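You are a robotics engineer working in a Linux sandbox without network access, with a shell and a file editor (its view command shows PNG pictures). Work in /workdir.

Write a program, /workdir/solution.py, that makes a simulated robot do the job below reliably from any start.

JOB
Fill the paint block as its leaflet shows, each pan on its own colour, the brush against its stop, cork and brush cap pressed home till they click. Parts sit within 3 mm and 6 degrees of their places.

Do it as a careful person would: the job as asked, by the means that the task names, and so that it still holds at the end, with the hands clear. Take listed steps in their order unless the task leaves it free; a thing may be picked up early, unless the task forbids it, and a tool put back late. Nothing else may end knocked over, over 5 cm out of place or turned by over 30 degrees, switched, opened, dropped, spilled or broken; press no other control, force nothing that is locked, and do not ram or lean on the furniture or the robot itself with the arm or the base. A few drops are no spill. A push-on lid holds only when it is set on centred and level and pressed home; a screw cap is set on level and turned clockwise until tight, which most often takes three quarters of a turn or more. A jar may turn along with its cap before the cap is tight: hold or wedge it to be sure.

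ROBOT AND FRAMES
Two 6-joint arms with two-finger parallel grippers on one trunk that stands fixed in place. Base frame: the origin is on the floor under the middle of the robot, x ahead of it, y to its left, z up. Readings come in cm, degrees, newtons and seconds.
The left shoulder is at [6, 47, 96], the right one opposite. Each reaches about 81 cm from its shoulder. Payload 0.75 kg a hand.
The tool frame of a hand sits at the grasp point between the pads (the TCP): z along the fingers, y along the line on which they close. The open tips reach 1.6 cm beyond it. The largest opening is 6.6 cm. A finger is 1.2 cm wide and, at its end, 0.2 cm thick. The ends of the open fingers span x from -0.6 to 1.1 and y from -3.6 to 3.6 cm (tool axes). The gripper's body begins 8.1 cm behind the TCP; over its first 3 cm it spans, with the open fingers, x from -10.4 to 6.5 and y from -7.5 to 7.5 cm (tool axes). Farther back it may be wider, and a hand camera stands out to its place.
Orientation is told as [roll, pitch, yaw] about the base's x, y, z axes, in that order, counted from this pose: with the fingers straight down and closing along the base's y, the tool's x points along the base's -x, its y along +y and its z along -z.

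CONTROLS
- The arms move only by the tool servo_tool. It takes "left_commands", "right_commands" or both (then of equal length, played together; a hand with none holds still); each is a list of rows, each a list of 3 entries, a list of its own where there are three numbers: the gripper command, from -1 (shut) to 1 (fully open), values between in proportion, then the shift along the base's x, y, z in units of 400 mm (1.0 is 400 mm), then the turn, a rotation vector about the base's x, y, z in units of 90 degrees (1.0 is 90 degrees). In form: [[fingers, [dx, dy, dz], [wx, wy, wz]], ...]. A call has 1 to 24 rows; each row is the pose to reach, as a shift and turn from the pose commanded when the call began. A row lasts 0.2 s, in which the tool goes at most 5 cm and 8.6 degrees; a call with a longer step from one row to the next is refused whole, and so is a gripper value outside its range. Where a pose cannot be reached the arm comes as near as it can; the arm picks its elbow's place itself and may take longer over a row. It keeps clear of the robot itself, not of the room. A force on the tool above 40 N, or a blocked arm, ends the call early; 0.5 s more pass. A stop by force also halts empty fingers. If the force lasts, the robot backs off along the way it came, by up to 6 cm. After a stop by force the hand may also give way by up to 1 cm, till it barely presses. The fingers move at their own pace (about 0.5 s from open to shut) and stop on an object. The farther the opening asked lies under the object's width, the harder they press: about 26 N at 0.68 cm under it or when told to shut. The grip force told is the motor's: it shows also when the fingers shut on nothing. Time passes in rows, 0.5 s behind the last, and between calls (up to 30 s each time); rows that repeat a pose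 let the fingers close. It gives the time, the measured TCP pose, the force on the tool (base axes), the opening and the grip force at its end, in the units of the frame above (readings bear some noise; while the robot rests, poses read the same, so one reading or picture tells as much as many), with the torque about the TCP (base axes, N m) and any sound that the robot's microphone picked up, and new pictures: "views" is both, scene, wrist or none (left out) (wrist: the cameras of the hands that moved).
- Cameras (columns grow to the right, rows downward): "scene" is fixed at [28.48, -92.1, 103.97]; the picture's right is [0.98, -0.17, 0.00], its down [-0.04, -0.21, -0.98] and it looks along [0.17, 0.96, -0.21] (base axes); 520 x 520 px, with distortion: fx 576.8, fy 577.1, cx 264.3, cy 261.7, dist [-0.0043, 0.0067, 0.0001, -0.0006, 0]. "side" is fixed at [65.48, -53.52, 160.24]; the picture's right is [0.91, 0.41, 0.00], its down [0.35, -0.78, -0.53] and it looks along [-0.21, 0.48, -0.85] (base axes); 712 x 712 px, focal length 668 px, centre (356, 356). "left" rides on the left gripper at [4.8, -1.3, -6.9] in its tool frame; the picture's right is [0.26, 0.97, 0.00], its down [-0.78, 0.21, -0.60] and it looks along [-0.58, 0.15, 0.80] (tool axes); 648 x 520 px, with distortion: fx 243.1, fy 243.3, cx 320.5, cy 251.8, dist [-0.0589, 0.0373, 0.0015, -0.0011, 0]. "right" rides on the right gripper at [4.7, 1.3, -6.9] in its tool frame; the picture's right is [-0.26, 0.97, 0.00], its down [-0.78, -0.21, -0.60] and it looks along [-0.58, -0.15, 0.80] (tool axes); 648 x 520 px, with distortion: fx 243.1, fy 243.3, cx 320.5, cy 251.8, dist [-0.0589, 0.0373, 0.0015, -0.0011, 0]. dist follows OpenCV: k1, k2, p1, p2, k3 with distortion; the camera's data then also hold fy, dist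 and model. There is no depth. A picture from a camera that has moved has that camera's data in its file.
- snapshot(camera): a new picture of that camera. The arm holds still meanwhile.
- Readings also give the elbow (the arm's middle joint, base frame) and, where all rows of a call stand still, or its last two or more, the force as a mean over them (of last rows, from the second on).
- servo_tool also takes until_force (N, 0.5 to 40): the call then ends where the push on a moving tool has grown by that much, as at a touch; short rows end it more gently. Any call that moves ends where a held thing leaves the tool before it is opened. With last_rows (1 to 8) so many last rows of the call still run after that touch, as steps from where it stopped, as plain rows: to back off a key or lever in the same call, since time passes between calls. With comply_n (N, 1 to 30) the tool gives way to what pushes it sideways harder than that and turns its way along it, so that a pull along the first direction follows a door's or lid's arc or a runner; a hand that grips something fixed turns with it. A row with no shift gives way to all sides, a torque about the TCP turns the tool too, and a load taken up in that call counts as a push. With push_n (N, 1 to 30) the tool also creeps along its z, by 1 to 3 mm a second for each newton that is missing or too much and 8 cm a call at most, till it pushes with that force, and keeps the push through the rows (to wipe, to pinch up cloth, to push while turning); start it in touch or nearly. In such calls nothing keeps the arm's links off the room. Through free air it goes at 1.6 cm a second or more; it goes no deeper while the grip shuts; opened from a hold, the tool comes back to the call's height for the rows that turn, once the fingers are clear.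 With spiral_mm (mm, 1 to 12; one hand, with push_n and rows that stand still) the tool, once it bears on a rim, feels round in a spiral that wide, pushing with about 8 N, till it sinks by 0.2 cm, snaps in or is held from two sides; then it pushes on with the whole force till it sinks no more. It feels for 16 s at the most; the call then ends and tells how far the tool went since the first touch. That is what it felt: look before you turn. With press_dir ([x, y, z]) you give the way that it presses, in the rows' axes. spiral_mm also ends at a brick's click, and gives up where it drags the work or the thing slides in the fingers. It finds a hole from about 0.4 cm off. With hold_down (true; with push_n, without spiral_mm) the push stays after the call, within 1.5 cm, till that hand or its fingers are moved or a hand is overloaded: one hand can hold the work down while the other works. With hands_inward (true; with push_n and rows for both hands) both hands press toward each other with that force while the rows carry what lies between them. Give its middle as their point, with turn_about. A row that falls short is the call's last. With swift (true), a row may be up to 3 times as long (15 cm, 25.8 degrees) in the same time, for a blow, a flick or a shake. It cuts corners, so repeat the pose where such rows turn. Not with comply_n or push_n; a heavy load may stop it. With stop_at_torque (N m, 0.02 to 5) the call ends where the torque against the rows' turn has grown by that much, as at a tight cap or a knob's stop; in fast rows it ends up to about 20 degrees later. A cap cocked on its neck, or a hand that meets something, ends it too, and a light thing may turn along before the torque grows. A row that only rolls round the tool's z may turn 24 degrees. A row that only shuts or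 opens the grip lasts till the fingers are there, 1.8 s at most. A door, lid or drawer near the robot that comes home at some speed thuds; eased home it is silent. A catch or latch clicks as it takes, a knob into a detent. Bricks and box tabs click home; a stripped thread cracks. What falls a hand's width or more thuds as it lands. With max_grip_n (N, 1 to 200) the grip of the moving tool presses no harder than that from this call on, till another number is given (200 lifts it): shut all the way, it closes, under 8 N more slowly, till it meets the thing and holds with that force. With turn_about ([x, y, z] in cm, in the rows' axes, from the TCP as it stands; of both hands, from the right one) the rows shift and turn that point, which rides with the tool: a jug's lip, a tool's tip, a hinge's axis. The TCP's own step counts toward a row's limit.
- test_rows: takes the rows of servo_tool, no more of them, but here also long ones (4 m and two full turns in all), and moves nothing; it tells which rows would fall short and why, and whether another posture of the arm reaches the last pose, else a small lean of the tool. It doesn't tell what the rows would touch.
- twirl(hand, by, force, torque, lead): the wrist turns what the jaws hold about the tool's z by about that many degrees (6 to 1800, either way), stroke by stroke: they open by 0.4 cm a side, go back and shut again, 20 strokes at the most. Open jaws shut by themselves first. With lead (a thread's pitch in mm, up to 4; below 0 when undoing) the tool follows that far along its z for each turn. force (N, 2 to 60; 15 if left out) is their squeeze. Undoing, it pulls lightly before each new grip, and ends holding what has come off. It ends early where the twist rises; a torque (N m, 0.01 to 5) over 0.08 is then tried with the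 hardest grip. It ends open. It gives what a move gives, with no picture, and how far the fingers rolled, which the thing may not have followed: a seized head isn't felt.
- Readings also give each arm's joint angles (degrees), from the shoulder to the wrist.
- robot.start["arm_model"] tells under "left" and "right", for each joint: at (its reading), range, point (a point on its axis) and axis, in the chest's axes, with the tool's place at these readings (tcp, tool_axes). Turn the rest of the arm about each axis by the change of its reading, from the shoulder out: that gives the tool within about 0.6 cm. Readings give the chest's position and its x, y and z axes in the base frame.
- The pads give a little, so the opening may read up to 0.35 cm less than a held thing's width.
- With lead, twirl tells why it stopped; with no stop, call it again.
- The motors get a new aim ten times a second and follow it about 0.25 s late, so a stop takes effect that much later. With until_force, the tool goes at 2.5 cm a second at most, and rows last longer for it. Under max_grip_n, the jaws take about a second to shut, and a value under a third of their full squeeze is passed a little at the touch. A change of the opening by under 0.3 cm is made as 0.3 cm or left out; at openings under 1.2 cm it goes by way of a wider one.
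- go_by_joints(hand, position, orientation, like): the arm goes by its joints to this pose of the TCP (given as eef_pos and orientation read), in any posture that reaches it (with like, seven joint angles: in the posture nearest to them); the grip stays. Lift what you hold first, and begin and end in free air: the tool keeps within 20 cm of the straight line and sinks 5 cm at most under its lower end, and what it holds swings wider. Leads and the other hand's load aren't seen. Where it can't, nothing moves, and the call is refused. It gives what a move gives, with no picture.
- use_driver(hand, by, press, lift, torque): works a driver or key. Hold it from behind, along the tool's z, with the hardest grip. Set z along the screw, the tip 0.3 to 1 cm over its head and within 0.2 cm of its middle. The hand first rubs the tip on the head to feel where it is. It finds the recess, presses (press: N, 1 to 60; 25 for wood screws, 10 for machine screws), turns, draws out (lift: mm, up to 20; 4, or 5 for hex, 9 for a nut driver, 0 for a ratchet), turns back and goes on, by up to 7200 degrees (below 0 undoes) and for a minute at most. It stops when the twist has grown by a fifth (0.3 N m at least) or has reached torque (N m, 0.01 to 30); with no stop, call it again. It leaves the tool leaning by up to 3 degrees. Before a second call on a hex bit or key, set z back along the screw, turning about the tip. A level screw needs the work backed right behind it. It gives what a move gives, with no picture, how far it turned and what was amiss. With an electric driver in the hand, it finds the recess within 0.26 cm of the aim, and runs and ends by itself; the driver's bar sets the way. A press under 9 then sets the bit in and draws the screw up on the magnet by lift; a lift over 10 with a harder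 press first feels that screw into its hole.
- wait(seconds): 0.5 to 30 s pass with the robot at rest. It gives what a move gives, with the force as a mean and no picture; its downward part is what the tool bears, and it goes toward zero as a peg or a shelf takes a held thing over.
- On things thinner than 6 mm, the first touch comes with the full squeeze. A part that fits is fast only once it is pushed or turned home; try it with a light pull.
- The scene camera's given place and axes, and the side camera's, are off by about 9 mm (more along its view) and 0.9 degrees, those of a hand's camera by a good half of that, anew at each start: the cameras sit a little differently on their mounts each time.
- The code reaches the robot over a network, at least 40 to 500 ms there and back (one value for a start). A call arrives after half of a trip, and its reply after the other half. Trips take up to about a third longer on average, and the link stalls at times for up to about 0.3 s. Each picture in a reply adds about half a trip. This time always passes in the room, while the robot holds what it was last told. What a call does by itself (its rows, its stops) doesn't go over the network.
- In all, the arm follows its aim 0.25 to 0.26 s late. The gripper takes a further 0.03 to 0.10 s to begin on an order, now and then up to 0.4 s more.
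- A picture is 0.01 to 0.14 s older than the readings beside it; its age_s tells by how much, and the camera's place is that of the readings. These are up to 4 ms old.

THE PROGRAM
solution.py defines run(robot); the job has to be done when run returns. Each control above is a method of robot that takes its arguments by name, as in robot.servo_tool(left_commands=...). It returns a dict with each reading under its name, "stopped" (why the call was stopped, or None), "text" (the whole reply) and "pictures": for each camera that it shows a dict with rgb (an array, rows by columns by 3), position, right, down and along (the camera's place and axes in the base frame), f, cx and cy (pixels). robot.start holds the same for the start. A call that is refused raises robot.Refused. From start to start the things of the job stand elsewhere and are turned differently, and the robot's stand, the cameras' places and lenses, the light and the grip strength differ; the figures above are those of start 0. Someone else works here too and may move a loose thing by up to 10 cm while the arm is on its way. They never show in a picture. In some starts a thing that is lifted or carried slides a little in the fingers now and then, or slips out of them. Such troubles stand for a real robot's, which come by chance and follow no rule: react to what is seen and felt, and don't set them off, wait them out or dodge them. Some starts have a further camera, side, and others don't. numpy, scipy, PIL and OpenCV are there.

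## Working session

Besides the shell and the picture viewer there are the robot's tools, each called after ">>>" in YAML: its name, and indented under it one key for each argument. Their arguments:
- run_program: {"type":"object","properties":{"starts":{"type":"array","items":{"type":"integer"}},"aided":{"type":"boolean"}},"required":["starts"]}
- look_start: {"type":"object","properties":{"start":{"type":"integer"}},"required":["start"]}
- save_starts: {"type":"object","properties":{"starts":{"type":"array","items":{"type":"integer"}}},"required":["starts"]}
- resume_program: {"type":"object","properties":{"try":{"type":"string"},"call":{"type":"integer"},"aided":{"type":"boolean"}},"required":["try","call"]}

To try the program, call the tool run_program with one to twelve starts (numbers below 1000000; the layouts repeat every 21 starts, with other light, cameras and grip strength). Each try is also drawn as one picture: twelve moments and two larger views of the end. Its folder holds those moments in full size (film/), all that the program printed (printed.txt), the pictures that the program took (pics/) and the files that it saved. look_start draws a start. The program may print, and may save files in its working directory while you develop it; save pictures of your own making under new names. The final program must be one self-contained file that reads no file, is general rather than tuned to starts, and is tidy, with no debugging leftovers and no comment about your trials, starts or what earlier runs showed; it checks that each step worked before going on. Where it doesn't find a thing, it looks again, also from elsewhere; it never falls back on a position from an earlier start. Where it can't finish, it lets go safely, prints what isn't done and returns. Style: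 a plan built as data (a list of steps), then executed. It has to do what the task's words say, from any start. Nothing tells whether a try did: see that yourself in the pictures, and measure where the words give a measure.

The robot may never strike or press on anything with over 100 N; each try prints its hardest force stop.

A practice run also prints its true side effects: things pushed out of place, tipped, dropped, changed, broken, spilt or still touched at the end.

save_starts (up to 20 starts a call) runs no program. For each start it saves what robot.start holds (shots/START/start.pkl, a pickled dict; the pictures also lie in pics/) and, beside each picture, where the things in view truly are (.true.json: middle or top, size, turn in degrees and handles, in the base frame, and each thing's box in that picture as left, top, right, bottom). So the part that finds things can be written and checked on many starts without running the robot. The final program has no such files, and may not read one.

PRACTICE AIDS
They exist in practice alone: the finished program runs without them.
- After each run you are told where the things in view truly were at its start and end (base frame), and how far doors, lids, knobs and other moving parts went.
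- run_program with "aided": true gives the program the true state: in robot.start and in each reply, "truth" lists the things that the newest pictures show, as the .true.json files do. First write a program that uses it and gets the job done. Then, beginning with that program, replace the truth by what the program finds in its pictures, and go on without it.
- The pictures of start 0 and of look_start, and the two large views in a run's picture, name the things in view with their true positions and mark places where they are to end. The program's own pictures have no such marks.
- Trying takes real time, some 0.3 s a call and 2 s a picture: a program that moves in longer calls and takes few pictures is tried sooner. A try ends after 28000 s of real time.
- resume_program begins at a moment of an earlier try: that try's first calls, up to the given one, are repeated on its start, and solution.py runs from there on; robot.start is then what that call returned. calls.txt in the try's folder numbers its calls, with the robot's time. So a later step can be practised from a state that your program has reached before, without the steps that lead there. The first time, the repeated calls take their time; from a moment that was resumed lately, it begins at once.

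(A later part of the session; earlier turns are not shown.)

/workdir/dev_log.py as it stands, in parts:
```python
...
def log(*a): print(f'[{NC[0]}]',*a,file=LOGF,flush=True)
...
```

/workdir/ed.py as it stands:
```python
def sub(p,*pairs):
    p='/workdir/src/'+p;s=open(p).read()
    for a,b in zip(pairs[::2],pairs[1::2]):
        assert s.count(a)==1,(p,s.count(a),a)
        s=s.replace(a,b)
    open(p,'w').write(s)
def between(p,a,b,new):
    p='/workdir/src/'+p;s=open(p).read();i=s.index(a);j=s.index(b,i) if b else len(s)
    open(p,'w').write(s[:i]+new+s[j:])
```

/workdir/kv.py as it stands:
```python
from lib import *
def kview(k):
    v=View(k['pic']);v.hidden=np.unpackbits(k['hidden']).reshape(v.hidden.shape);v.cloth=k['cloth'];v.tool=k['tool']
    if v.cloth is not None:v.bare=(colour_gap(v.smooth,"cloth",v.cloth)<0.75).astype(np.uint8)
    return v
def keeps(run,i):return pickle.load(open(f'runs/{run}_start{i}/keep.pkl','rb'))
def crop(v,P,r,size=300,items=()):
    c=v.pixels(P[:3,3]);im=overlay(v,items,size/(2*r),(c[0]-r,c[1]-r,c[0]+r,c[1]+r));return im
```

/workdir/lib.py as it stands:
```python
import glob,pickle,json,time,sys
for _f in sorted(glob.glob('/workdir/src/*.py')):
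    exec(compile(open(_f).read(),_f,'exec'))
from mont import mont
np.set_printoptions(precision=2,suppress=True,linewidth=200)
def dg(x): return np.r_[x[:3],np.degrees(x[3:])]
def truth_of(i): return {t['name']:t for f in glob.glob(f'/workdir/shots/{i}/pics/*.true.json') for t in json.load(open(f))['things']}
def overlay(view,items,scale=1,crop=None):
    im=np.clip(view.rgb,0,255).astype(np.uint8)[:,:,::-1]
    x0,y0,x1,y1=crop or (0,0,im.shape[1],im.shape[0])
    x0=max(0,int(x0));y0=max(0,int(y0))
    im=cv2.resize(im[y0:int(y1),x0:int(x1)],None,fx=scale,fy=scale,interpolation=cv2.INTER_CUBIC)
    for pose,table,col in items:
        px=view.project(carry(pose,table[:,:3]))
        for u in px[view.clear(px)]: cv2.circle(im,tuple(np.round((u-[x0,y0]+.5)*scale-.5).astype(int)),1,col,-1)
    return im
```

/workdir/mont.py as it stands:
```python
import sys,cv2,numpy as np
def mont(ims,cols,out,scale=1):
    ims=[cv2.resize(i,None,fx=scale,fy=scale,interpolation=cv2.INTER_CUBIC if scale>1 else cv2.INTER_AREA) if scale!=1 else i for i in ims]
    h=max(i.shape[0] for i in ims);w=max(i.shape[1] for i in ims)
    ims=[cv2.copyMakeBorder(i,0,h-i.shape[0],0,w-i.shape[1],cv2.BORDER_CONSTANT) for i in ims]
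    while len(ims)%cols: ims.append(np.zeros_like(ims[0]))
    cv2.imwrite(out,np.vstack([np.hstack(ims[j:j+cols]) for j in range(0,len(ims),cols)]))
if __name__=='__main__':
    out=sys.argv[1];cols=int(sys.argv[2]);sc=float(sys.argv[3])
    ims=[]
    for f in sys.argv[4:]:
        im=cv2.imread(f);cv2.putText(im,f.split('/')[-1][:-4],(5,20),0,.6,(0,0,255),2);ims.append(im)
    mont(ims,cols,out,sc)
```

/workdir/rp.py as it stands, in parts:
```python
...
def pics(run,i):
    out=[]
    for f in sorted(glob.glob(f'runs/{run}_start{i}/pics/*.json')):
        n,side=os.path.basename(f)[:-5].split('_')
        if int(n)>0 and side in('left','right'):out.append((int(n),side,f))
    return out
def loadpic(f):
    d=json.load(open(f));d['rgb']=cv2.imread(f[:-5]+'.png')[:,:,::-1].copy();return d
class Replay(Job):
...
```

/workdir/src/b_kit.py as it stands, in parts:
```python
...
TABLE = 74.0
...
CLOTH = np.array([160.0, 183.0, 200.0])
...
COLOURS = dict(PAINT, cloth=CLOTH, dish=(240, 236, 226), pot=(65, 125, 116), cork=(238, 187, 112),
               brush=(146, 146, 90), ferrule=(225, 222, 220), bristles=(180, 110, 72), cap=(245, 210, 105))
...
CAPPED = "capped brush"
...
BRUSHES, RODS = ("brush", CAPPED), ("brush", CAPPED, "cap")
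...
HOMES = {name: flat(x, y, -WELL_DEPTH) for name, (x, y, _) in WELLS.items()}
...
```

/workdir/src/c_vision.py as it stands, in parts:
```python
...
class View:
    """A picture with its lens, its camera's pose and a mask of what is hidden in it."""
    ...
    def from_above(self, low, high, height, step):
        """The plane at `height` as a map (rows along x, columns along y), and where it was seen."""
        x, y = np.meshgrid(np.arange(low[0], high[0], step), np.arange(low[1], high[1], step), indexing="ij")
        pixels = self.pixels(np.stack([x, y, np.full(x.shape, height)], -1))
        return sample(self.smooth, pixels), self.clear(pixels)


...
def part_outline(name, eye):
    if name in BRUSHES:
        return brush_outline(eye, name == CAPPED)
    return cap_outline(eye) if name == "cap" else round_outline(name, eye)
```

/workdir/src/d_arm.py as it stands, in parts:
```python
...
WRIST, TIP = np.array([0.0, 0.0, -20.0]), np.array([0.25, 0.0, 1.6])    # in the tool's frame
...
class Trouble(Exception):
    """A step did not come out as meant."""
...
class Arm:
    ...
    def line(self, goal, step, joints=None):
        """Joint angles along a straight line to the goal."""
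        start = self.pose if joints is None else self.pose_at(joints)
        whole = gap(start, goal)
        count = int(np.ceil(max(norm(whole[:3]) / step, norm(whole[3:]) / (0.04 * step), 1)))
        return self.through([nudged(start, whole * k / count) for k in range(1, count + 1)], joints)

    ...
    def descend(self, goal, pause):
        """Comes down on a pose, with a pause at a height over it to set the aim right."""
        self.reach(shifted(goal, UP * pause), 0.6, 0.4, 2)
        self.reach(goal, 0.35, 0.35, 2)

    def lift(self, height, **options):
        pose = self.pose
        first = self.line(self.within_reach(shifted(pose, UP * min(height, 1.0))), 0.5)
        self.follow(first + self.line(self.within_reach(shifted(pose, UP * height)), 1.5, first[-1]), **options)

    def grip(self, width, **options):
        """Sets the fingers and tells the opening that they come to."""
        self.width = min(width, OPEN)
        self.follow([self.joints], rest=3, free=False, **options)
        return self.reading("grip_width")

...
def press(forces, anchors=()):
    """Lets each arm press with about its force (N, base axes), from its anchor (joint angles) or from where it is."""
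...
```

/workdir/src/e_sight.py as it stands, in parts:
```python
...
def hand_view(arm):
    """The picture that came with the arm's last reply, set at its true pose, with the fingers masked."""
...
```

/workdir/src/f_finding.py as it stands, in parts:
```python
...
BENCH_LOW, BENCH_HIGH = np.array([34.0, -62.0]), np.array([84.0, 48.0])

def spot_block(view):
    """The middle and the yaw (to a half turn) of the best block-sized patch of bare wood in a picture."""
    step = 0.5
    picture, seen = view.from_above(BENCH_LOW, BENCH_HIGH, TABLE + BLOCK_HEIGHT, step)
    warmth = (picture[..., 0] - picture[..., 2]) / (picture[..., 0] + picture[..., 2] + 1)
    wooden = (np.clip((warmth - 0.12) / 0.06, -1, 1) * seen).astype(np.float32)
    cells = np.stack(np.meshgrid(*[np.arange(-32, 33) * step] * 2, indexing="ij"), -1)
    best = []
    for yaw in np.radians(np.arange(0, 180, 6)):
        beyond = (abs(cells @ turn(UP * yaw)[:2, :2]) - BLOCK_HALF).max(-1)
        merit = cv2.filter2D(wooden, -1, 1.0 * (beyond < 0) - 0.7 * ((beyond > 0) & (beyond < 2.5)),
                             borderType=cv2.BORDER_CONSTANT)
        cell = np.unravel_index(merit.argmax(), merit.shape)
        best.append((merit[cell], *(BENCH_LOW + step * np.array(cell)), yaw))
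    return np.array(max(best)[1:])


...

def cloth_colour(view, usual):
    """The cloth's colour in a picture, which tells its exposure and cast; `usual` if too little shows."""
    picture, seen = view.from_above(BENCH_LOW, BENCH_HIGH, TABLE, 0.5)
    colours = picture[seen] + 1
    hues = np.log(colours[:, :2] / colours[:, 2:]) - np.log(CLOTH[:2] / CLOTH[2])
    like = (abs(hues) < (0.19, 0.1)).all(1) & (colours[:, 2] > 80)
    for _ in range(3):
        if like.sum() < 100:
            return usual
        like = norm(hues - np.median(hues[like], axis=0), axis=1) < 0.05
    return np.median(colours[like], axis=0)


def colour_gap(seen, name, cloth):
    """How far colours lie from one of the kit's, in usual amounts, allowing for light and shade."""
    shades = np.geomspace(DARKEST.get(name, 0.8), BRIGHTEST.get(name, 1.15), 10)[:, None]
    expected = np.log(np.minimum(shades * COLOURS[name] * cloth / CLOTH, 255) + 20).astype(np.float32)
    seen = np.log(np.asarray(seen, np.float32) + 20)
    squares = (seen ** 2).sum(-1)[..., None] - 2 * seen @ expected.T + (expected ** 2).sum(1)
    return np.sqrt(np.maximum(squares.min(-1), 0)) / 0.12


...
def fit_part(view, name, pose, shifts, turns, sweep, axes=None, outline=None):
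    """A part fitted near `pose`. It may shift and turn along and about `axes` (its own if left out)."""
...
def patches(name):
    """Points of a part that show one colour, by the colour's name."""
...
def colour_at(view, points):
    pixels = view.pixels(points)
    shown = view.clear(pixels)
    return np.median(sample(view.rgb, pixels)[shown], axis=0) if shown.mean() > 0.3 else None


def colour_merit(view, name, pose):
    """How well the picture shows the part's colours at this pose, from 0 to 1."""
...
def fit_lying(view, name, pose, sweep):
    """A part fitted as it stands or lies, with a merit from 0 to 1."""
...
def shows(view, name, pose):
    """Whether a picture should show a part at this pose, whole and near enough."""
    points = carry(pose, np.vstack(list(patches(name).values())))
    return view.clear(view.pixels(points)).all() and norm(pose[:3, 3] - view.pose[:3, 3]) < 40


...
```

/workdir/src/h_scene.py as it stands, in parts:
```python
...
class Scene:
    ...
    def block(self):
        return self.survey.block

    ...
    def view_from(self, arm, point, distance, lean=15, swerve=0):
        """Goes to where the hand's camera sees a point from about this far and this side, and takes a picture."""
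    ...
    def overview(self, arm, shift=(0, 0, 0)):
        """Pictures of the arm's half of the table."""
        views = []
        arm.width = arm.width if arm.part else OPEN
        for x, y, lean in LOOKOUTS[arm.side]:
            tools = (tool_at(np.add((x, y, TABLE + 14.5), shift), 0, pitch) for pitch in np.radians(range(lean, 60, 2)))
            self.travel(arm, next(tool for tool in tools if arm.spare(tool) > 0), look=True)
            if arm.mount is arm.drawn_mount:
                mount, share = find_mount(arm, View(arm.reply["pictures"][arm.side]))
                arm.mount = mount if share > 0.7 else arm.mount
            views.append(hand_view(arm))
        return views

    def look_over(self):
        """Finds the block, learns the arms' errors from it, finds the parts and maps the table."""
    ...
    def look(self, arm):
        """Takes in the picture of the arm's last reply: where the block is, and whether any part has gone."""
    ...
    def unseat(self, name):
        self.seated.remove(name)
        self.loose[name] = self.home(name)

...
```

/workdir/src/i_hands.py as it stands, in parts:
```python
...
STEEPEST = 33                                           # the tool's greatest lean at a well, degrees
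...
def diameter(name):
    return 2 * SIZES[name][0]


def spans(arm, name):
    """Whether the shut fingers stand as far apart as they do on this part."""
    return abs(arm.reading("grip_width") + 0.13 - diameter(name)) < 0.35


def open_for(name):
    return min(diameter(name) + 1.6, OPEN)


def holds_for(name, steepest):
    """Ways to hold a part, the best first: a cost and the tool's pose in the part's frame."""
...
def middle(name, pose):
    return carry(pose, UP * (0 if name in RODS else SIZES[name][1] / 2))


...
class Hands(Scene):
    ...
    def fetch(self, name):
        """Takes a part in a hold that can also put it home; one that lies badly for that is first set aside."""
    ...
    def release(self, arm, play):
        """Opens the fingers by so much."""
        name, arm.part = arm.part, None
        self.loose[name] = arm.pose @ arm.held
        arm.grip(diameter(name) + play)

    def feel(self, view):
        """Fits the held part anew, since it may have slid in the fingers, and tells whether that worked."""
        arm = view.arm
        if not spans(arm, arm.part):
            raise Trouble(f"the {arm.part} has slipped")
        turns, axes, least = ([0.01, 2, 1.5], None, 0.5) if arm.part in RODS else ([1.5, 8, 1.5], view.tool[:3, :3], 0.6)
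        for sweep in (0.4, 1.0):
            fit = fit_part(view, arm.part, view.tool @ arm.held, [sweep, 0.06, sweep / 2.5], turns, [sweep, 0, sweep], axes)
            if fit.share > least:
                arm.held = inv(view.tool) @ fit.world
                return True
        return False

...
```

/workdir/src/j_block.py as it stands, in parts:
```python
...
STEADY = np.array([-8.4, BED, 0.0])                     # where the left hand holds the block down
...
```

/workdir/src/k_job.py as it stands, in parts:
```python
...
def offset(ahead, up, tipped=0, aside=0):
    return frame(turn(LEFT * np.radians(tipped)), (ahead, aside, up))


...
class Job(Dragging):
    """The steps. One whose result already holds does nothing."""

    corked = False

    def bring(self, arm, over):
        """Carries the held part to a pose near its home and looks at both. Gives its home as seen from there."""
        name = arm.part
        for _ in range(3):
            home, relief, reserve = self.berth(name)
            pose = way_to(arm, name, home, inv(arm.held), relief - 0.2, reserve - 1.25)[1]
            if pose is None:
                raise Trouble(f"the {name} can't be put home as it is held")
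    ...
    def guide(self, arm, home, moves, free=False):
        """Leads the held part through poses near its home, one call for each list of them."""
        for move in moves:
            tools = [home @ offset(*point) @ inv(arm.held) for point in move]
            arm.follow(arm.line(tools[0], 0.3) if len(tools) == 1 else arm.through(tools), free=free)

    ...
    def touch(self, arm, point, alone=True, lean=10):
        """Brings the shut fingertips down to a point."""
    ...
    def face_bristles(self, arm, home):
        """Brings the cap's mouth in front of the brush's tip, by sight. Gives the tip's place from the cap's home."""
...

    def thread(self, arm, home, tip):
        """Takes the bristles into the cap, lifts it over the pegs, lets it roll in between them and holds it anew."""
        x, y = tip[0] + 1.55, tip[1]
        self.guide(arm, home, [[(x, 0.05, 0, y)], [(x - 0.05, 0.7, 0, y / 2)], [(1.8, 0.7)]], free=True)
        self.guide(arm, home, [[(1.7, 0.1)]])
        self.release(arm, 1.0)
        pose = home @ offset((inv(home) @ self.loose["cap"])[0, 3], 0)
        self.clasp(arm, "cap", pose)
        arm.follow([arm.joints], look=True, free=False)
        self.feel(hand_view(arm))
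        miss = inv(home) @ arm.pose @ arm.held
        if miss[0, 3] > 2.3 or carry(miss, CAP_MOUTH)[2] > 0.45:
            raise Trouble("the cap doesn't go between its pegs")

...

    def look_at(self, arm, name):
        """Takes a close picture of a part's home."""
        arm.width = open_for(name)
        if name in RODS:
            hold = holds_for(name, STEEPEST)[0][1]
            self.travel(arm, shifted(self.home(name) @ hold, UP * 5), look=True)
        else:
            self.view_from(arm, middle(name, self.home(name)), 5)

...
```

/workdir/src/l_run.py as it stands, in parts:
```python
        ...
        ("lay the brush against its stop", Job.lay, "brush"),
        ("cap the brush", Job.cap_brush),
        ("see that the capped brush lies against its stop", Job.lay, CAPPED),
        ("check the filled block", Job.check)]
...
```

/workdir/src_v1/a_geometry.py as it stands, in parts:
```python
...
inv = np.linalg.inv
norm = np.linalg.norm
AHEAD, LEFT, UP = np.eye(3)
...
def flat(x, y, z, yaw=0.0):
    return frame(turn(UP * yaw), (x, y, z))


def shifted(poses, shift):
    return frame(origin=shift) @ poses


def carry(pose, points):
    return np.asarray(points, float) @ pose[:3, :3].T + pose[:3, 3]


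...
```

View /workdir/a.png

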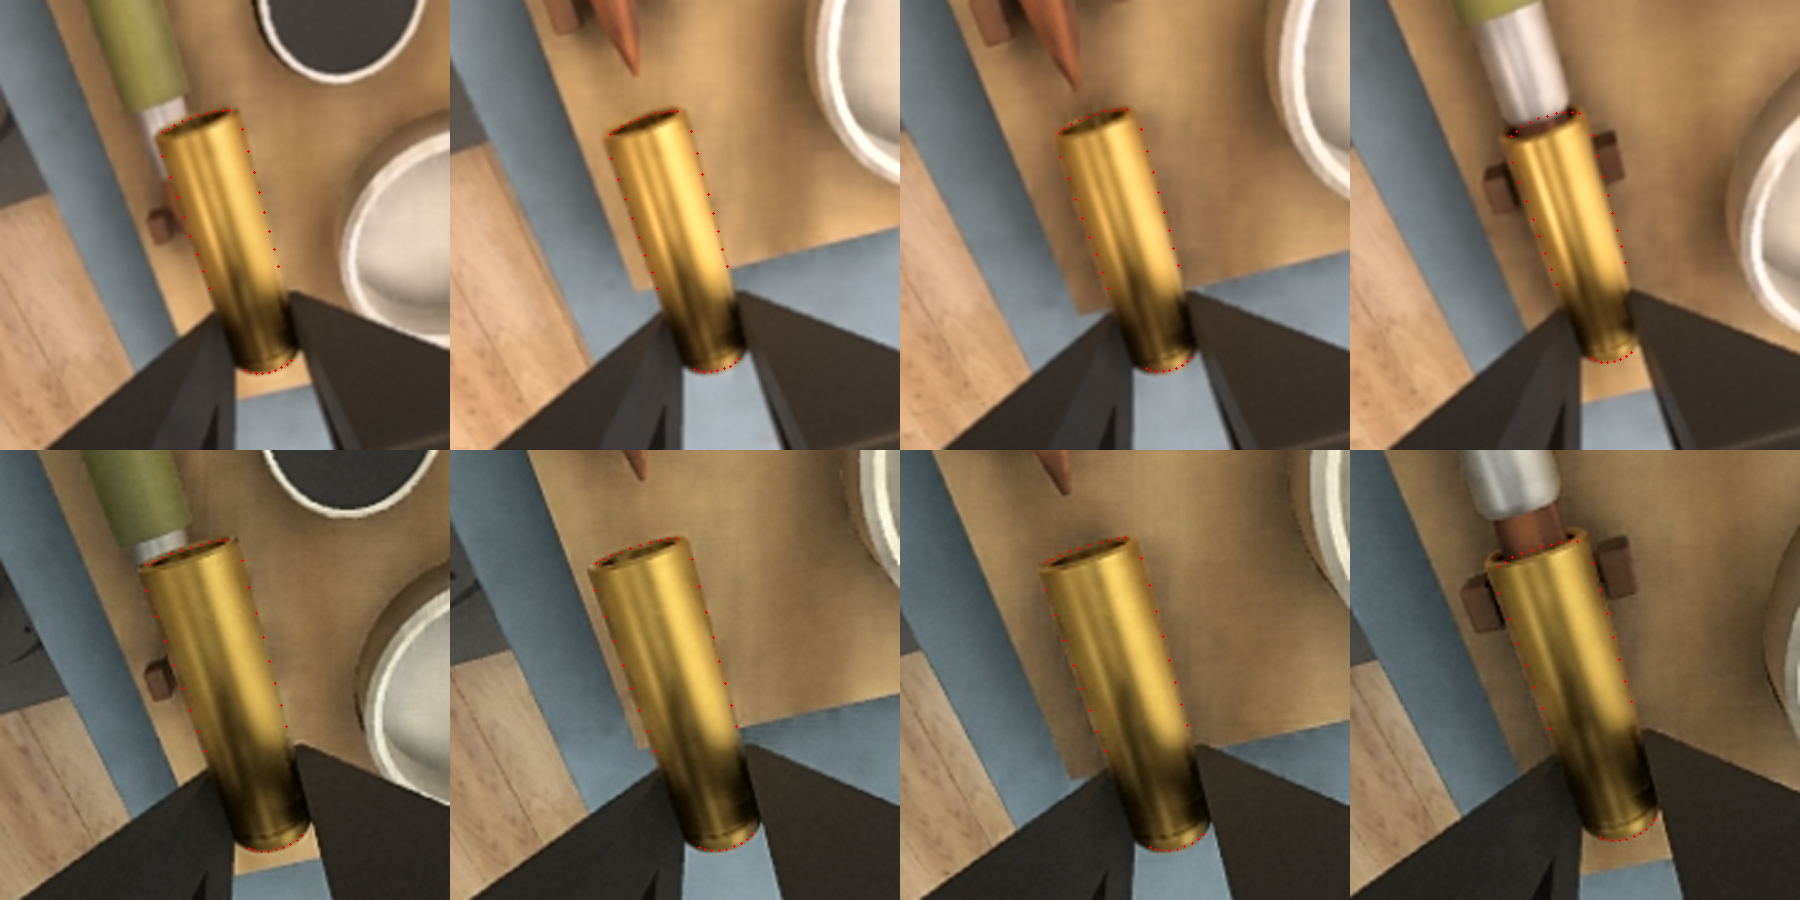

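```bash
cd /workdir && cat > q18.py <<'E'
from rp import *
import lib
from kv import crop
run,i=sys.argv[1],int(sys.argv[2]);T={a.split('=')[0]:np.array(a.split('=')[1].split(','),float) for a in sys.argv[3:]}
j=Replay(run,i);V=[]
fp=lib.find_parts
def spy(views,*a):V.extend(views);return fp(views,*a)
lib.find_parts=spy;j.look_over();print(j.lost,{n:p[:2,3].round(1).tolist() for n,p in j.loose.items()})
ims=[]
for n,xy in T.items():
  P=flat(*xy,74)
  for v in V:
    if shows(v,n,P) and len(ims)<18:
        f=fit_lying(v,n,P,.7);c=colour_at(v,carry(f.world,patches(n)[n]));print(n,f'{f.share:.2f} {f.merit:.2f}',c,v.cloth,COLOURS[n]*v.cloth/CLOTH,colour_gap(c,n,v.cloth))
        ims.append(crop(v,f.world,60,300,[(f.pose,part_outline(n,inv(f.pose)[:3,3]),(0,0,255))])[:300,:300])
mont(ims,6,'a.png')
E
python q18.py 020 49 purple=42.4,25.3 brown=41.3,15.2 red=38.7,7.5
```

```text
{'purple': None, 'brown': None} {'red': [38.9, 7.7], 'orange': [64.7, 18.6], 'yellow': [54.3, 14.9], 'blue': [65.5, 12.6], 'pink': [58.5, 7.9], 'black': [44.5, -55.4], 'green': [49.5, 6.0], 'dish': [42.4, -4.1], 'pot': [45.4, -15.9], 'cork': [53.8, -41.9], 'brush': [41.2, -26.1], 'cap': [52.5, -29.2]}
purple 1.00 0.12 [169.97  98.58 161.07] [160. 183. 200.] [146.  98. 185.] 1.5373753
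purple 0.98 0.13 [156.17  85.92 150.03] [160. 183. 200.] [146.  98. 185.] 1.485317
brown 1.00 0.13 [186.97 114.4   77.85] [160. 183. 200.] [159. 115.  88.] 1.4418772
brown 1.00 0.11 [168.49  99.67  65.63] [160. 183. 200.] [159. 115.  88.] 1.7420689
red 1.00 0.12 [254.55  74.94  60.79] [160. 183. 200.] [232.  83.  77.] 1.6521586
red 1.00 0.88 [198.01  59.42  49.98] [146.5  157.43 163.42] [212.43  71.4   62.92] 0.80100614
red 0.87 0.76 [183.98  54.19  46.48] [131.   140.93 146.33] [189.95  63.92  56.34] 0.8425898
```

View /workdir/a.png

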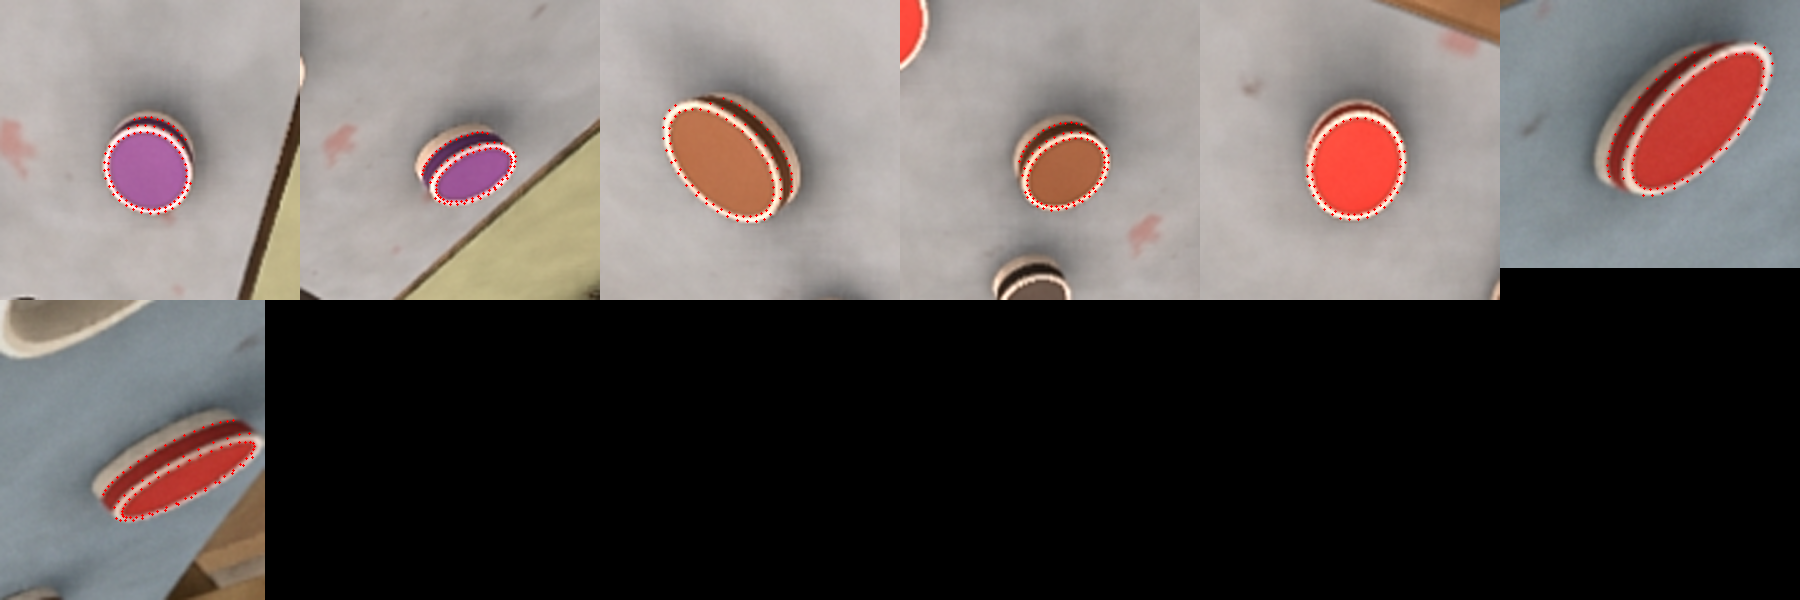

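```bash
cd /workdir && cat > q19.py <<'E'
from rp import *
for d in sorted(glob.glob('runs/01[79]_start*')+glob.glob('runs/020_start*')):
    run,i=d[5:8],int(d.split('start')[1]);s=f'{run} {i}'
    P=pics(run,i)
    for side in('left','right'):
        H=[];C=[]
        for n,sd,f in [p for p in P if p[1]==side][:4]:
            v=View(loadpic(f));pic,seen=v.from_above(BENCH_LOW+(3,0),(62,48),TABLE,.5);c=pic[seen]+1;c=c[c[:,2]>60]
            h=np.log(c[:,:2]/c[:,2:])-np.log(CLOTH[:2]/CLOTH[2]);H.append(h);C.append(c)
        def mode(h):
            hist=np.histogram2d(*h.T,bins=100,range=[[-1,1]]*2)[0];hist=cv2.GaussianBlur(hist,(0,0),1.5);m=np.array(np.unravel_index(hist.argmax(),hist.shape))*.02-.99
            return m,np.mean(norm(h-m,axis=1)<.06)
        m,share=mode(np.vstack(H));s+=f' | {side} {m} {share:.2f} dev {np.abs([mode(h)[0]-m for h in H]).max():.2f} b {np.array([np.median(c[norm(h-m,axis=1)<.06,2]) for h,c in zip(H,C)]).astype(int)}'
    print(s)
E
python q19.py
```

```text
017 22 | left [0.11 0.05] 0.61 dev 0.00 b [167 170 159 166] | right [-0.07 -0.01] 0.71 dev 0.00 b [174 179 171 170]
017 23 | left [0.03 0.01] 0.59 dev 0.02 b [190 170 193 196] | right [ 0.01 -0.01] 0.72 dev 0.00 b [192 190 197 193]
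017 24 | left [0.13 0.07] 0.62 dev 0.00 b [183 181 165 178] | right [0.07 0.03] 0.70 dev 0.00 b [211 195 196 190]
017 25 | left [0.03 0.03] 0.61 dev 0.02 b [161 176 156 162] | right [0.05 0.03] 0.83 dev 0.00 b [152 145 169 141]
017 26 | left [0.05 0.03] 0.61 dev 0.02 b [181 184 150 164] | right [0.07 0.03] 0.72 dev 0.00 b [212 217 228 220]
017 27 | left [0.03 0.01] 0.53 dev 0.02 b [157 162 157 156] | right [0.05 0.03] 0.70 dev 0.02 b [219 207 214 194]
017 28 | left [-0.01  0.01] 0.52 dev 0.02 b [166 173 175 173] | right [0.03 0.03] 0.71 dev 0.00 b [189 195 175 165]
017 30 | left [-0.01 -0.01] 0.52 dev 0.02 b [164 163 158 162] | right [-0.07 -0.03] 0.73 dev 0.02 b [149 147 148 141]
017 32 | left [-0.09 -0.03] 0.47 dev 0.00 b [186 167 183 180] | right [0.03 0.01] 0.63 dev 0.02 b [205 187 186 215]
017 33 | left [0.05 0.03] 0.63 dev 0.02 b [181 181 178 163] | right [0.01 0.01] 0.74 dev 0.00 b [187 192 194 193]
019 1 | left [0.01 0.01] 0.60 dev 0.00 b [190 187 168 179] | right [0.03 0.01] 0.71 dev 0.00 b [182 181 199 170]
019 2 | left [-0.03 -0.01] 0.56 dev 0.00 b [212 212 188 210] | right [-0.01  0.01] 0.73 dev 0.02 b [192 178 181 183]
019 24 | left [0.13 0.07] 0.62 dev 0.00 b [184 180 165 179] | right [0.07 0.03] 0.71 dev 0.00 b [211 194 197 191]
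019 26 | left [0.05 0.03] 0.61 dev 0.02 b [182 186 152 165] | right [0.07 0.03] 0.72 dev 0.00 b [212 216 228 219]
019 3 | left [0.07 0.03] 0.63 dev 0.00 b [178 173 177 183] | right [-0.07 -0.03] 0.74 dev 0.00 b [179 179 197 167]
019 4 | left [0.11 0.07] 0.65 dev 0.02 b [147 159 153 156] | right [0.03 0.01] 0.79 dev 0.00 b [195 203 196 177]
019 5 | left [-0.07 -0.03] 0.59 dev 0.02 b [192 177 186 201] | right [-0.01 -0.01] 0.75 dev 0.00 b [185 183 205 186]
019 6 | left [0.07 0.03] 0.45 dev 0.00 b [231 219 218 230] | right [0.07 0.01] 0.65 dev 0.00 b [220 215 223 208]
020 40 | left [-0.03 -0.01] 0.46 dev 0.02 b [196 182 154 176] | right [-0.11 -0.05] 0.68 dev 0.00 b [209 192 203 186]
020 41 | left [-0.05 -0.03] 0.47 dev 0.00 b [201 204 195 185] | right [-0.01 -0.01] 0.72 dev 0.00 b [170 182 184 156]
020 42 | left [0.05 0.03] 0.50 dev 0.02 b [176 186 175 179] | right [0.03 0.03] 0.69 dev 0.00 b [171 197 188 169]
020 43 | left [0.07 0.03] 0.57 dev 0.02 b [206 188 195 187] | right [0.05 0.05] 0.72 dev 0.00 b [179 175 177 159]
020 44 | left [0.13 0.07] 0.61 dev 0.00 b [176 166 174 190] | right [0.09 0.05] 0.73 dev 0.00 b [183 183 177 181]
020 45 | left [0.05 0.03] 0.63 dev 0.02 b [167 162 153 157] | right [0.13 0.07] 0.77 dev 0.02 b [148 150 160 139]
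020 46 | left [0.03 0.03] 0.60 dev 0.02 b [175 185 199 187] | right [0.05 0.03] 0.81 dev 0.00 b [163 155 167 153]
020 47 | left [0.07 0.05] 0.57 dev 0.00 b [204 189 176 203] | right [0.13 0.05] 0.75 dev 0.00 b [193 209 205 177]
020 48 | left [0.11 0.05] 0.47 dev 0.02 b [206 202 205 205] | right [-0.01  0.01] 0.72 dev 0.02 b [203 178 176 196]
020 49 | left [0.29 0.11] 0.53 dev 0.02 b [178 181 173 169] | right [0.11 0.05] 0.74 dev 0.00 b [163 156 169 161]
```

```bash
cd /workdir && python - <<'E'
from ed import *
between('f_finding.py','def cloth_colour','def colour_gap','''def table_colours(view):
    picture, seen = view.from_above(BENCH_LOW, BENCH_HIGH - (20, 0), TABLE, 0.5)
    return picture[seen & (picture[..., 2] > 70)]


def commonest_colour(views):
    """The cloth's colour in one camera's pictures of the table, which tells that camera's cast."""
    colours = np.vstack([table_colours(view) for view in views])[::20]
    return colours[(norm(hue(colours)[:, None] - hue(colours), axis=-1) < 0.04).sum(1).argmax()]


def cloth_colour(view, usual):
    """The cloth's colour in a picture, which tells its exposure; `usual` if too little of it shows."""
    colours = table_colours(view)
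    like = norm(hue(colours) - hue(usual), axis=1) < 0.06
    return np.median(colours[like], axis=0) if like.sum() > 100 else usual


''')
sub('f_finding.py','''def spot_block(view):''','''def hue(colours):
    return np.log((colours[..., :2] + 1) / (colours[..., 2:] + 1))


def spot_block(view):''',
'''    warmth = (picture[..., 0] - picture[..., 2]) / (picture[..., 0] + picture[..., 2] + 1)
    wooden = (np.clip((warmth - 0.12) / 0.06, -1, 1) * seen).astype(np.float32)
''','''    warmth = (hue(picture) - hue(view.arm.cloth))[..., 0]
    wooden = (np.clip((warmth - 0.44) / 0.12, -1, 1) * seen).astype(np.float32)
''')
sub('h_scene.py','''            views.append(hand_view(arm))
        return views
''','''            views.append(hand_view(arm))
        arm.cloth = commonest_colour(views)
        return views
''')
sub('i_hands.py','''        turns, axes, least = ([0.01, 2, 1.5], None, 0.5) if arm.part in RODS else ([1.5, 8, 1.5], view.tool[:3, :3], 0.6)
''','''        turns, axes, least = [1.5, 8, 1.5], view.tool[:3, :3], 0.6
        if arm.part in RODS:
            turns, axes, least = [0.01, 0.7 if arm.part == "cap" else 2, 1.5], None, 0.5
''')
between('k_job.py','    def thread(self, arm, home, tip):','    def look_at(self','''    def thread(self):
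        """The cap takes the bristles in, is lifted over the pegs and left to roll in between them."""
        if "brush" not in self.seated:
            return
        arm = self.fetch("cap")
        home = self.bring(arm, offset(0, 3, 0, 1))
        self.mouth_known = False
        self.unseat("brush")
        x, y, _ = self.face_bristles(arm, home) + 1.55 * AHEAD
        self.guide(arm, home, [[(x, 0.05, 0, y)], [(x - 0.05, 0.7, 0, y / 2)], [(1.8, 0.7)]], free=True)
        self.guide(arm, home, [[(1.7, 0.1)]])
        self.release(arm, 1.0)
        arm.lift(2.5)
        self.seated.add(CAPPED)
        del self.loose["cap"], self.loose["brush"]

    def cap_on_bristles(self, arm):
        """Looks whether the cap lies in line with the brush. Gives its home, and how far it still is from there."""
        self.look_at(arm, "cap", 2.5)
        view = self.look(arm)
        home = (self.block if view.block is None else view.block) @ HOMES["cap"]
        fit = fit_part(view, "cap", home @ offset(1.2, 0), [1.5, 0.3, 0.1], [0.01, 0.7, 3], [1.6, 0.5, 0])
        miss = (inv(home) @ fit.world)[:3, 3]
        if fit.share * colour_merit(view, "cap", fit.world) < 0.4 or not -0.5 < miss[0] < 2.5 or abs(miss[1]) > 0.6:
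            self.seated.remove(CAPPED)
            self.loose["brush"], self.lost["cap"] = self.home("brush"), fit.world
            raise Trouble("the cap doesn't lie between its pegs")
        return shifted(home, home[:3, 1] * miss[1] / 2), miss[0]

    def press_cap(self):
        """The cap is held low by its closed end and pressed on till it clicks, while the left hand holds the block."""
        if self.capped:
            return
        arm, inward, across = self.right, -self.block[:3, 0], self.block[:3, 1]
        home, way = self.cap_on_bristles(arm)
        self.touch(self.left, carry(self.block, STEADY), alone=False, lean=30)
        arm.descend(home @ offset(way + 0.2, -0.08) @ holds_for("cap", STEEPEST)[0][1], 0.8)
        arm.grip(0)
        arm.clicked, start = False, carry(arm.pose, TIP)
        anchors = {self.left: self.left.joints, arm: arm.line(shifted(arm.pose, way / 2 * inward), 1.0)[-1]}
        for force in range(0, 22, 3):
            if not spans(arm, "cap"):
                break
            press({arm: force * (inward + 0.2 * across) - 4 * UP, self.left: -15 * UP - force * inward}, anchors)
            if arm.clicked or norm(carry(arm.pose, TIP) - start - way * inward) > max(way + 0.3, 1.0):
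                break
        self.capped = arm.clicked
        press({arm: -2 * UP, self.left: -10 * UP})
        arm.grip(diameter("cap") + 1.3)
        arm.lift(3.5)
        press({self.left: np.zeros(3)})
        self.left.lift(4)
        if not self.capped:
            raise Trouble("the cap doesn't click home")
        self.unseat(CAPPED)

''')
sub('k_job.py','    corked = False\n','    corked = capped = False                             # whether the cork and the cap have clicked\n',
'''    def look_at(self, arm, name):
        """Takes a close picture of a part's home."""
        arm.width = open_for(name)
''','''    def look_at(self, arm, name, height=5.0):
        """Takes a close picture of a part's home."""
        arm.width = open_for(name)
''','UP * 5), look=True)','UP * height), look=True)','self.view_from(arm, middle(name, self.home(name)), 5)','self.view_from(arm, middle(name, self.home(name)), height)')
sub('l_run.py','''        ("cap the brush", Job.cap_brush),
''','''        ("lead the cap over the bristles", Job.thread),
        ("press the cap home", Job.press_cap),
''')
E
sed -n '/def thread/,/def look_at/p' src/k_job.py | head -5
```

```text
    def thread(self):
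        """The cap takes the bristles in, is lifted over the pegs and left to roll in between them."""
        if "brush" not in self.seated:
            return
        arm = self.fetch("cap")
```

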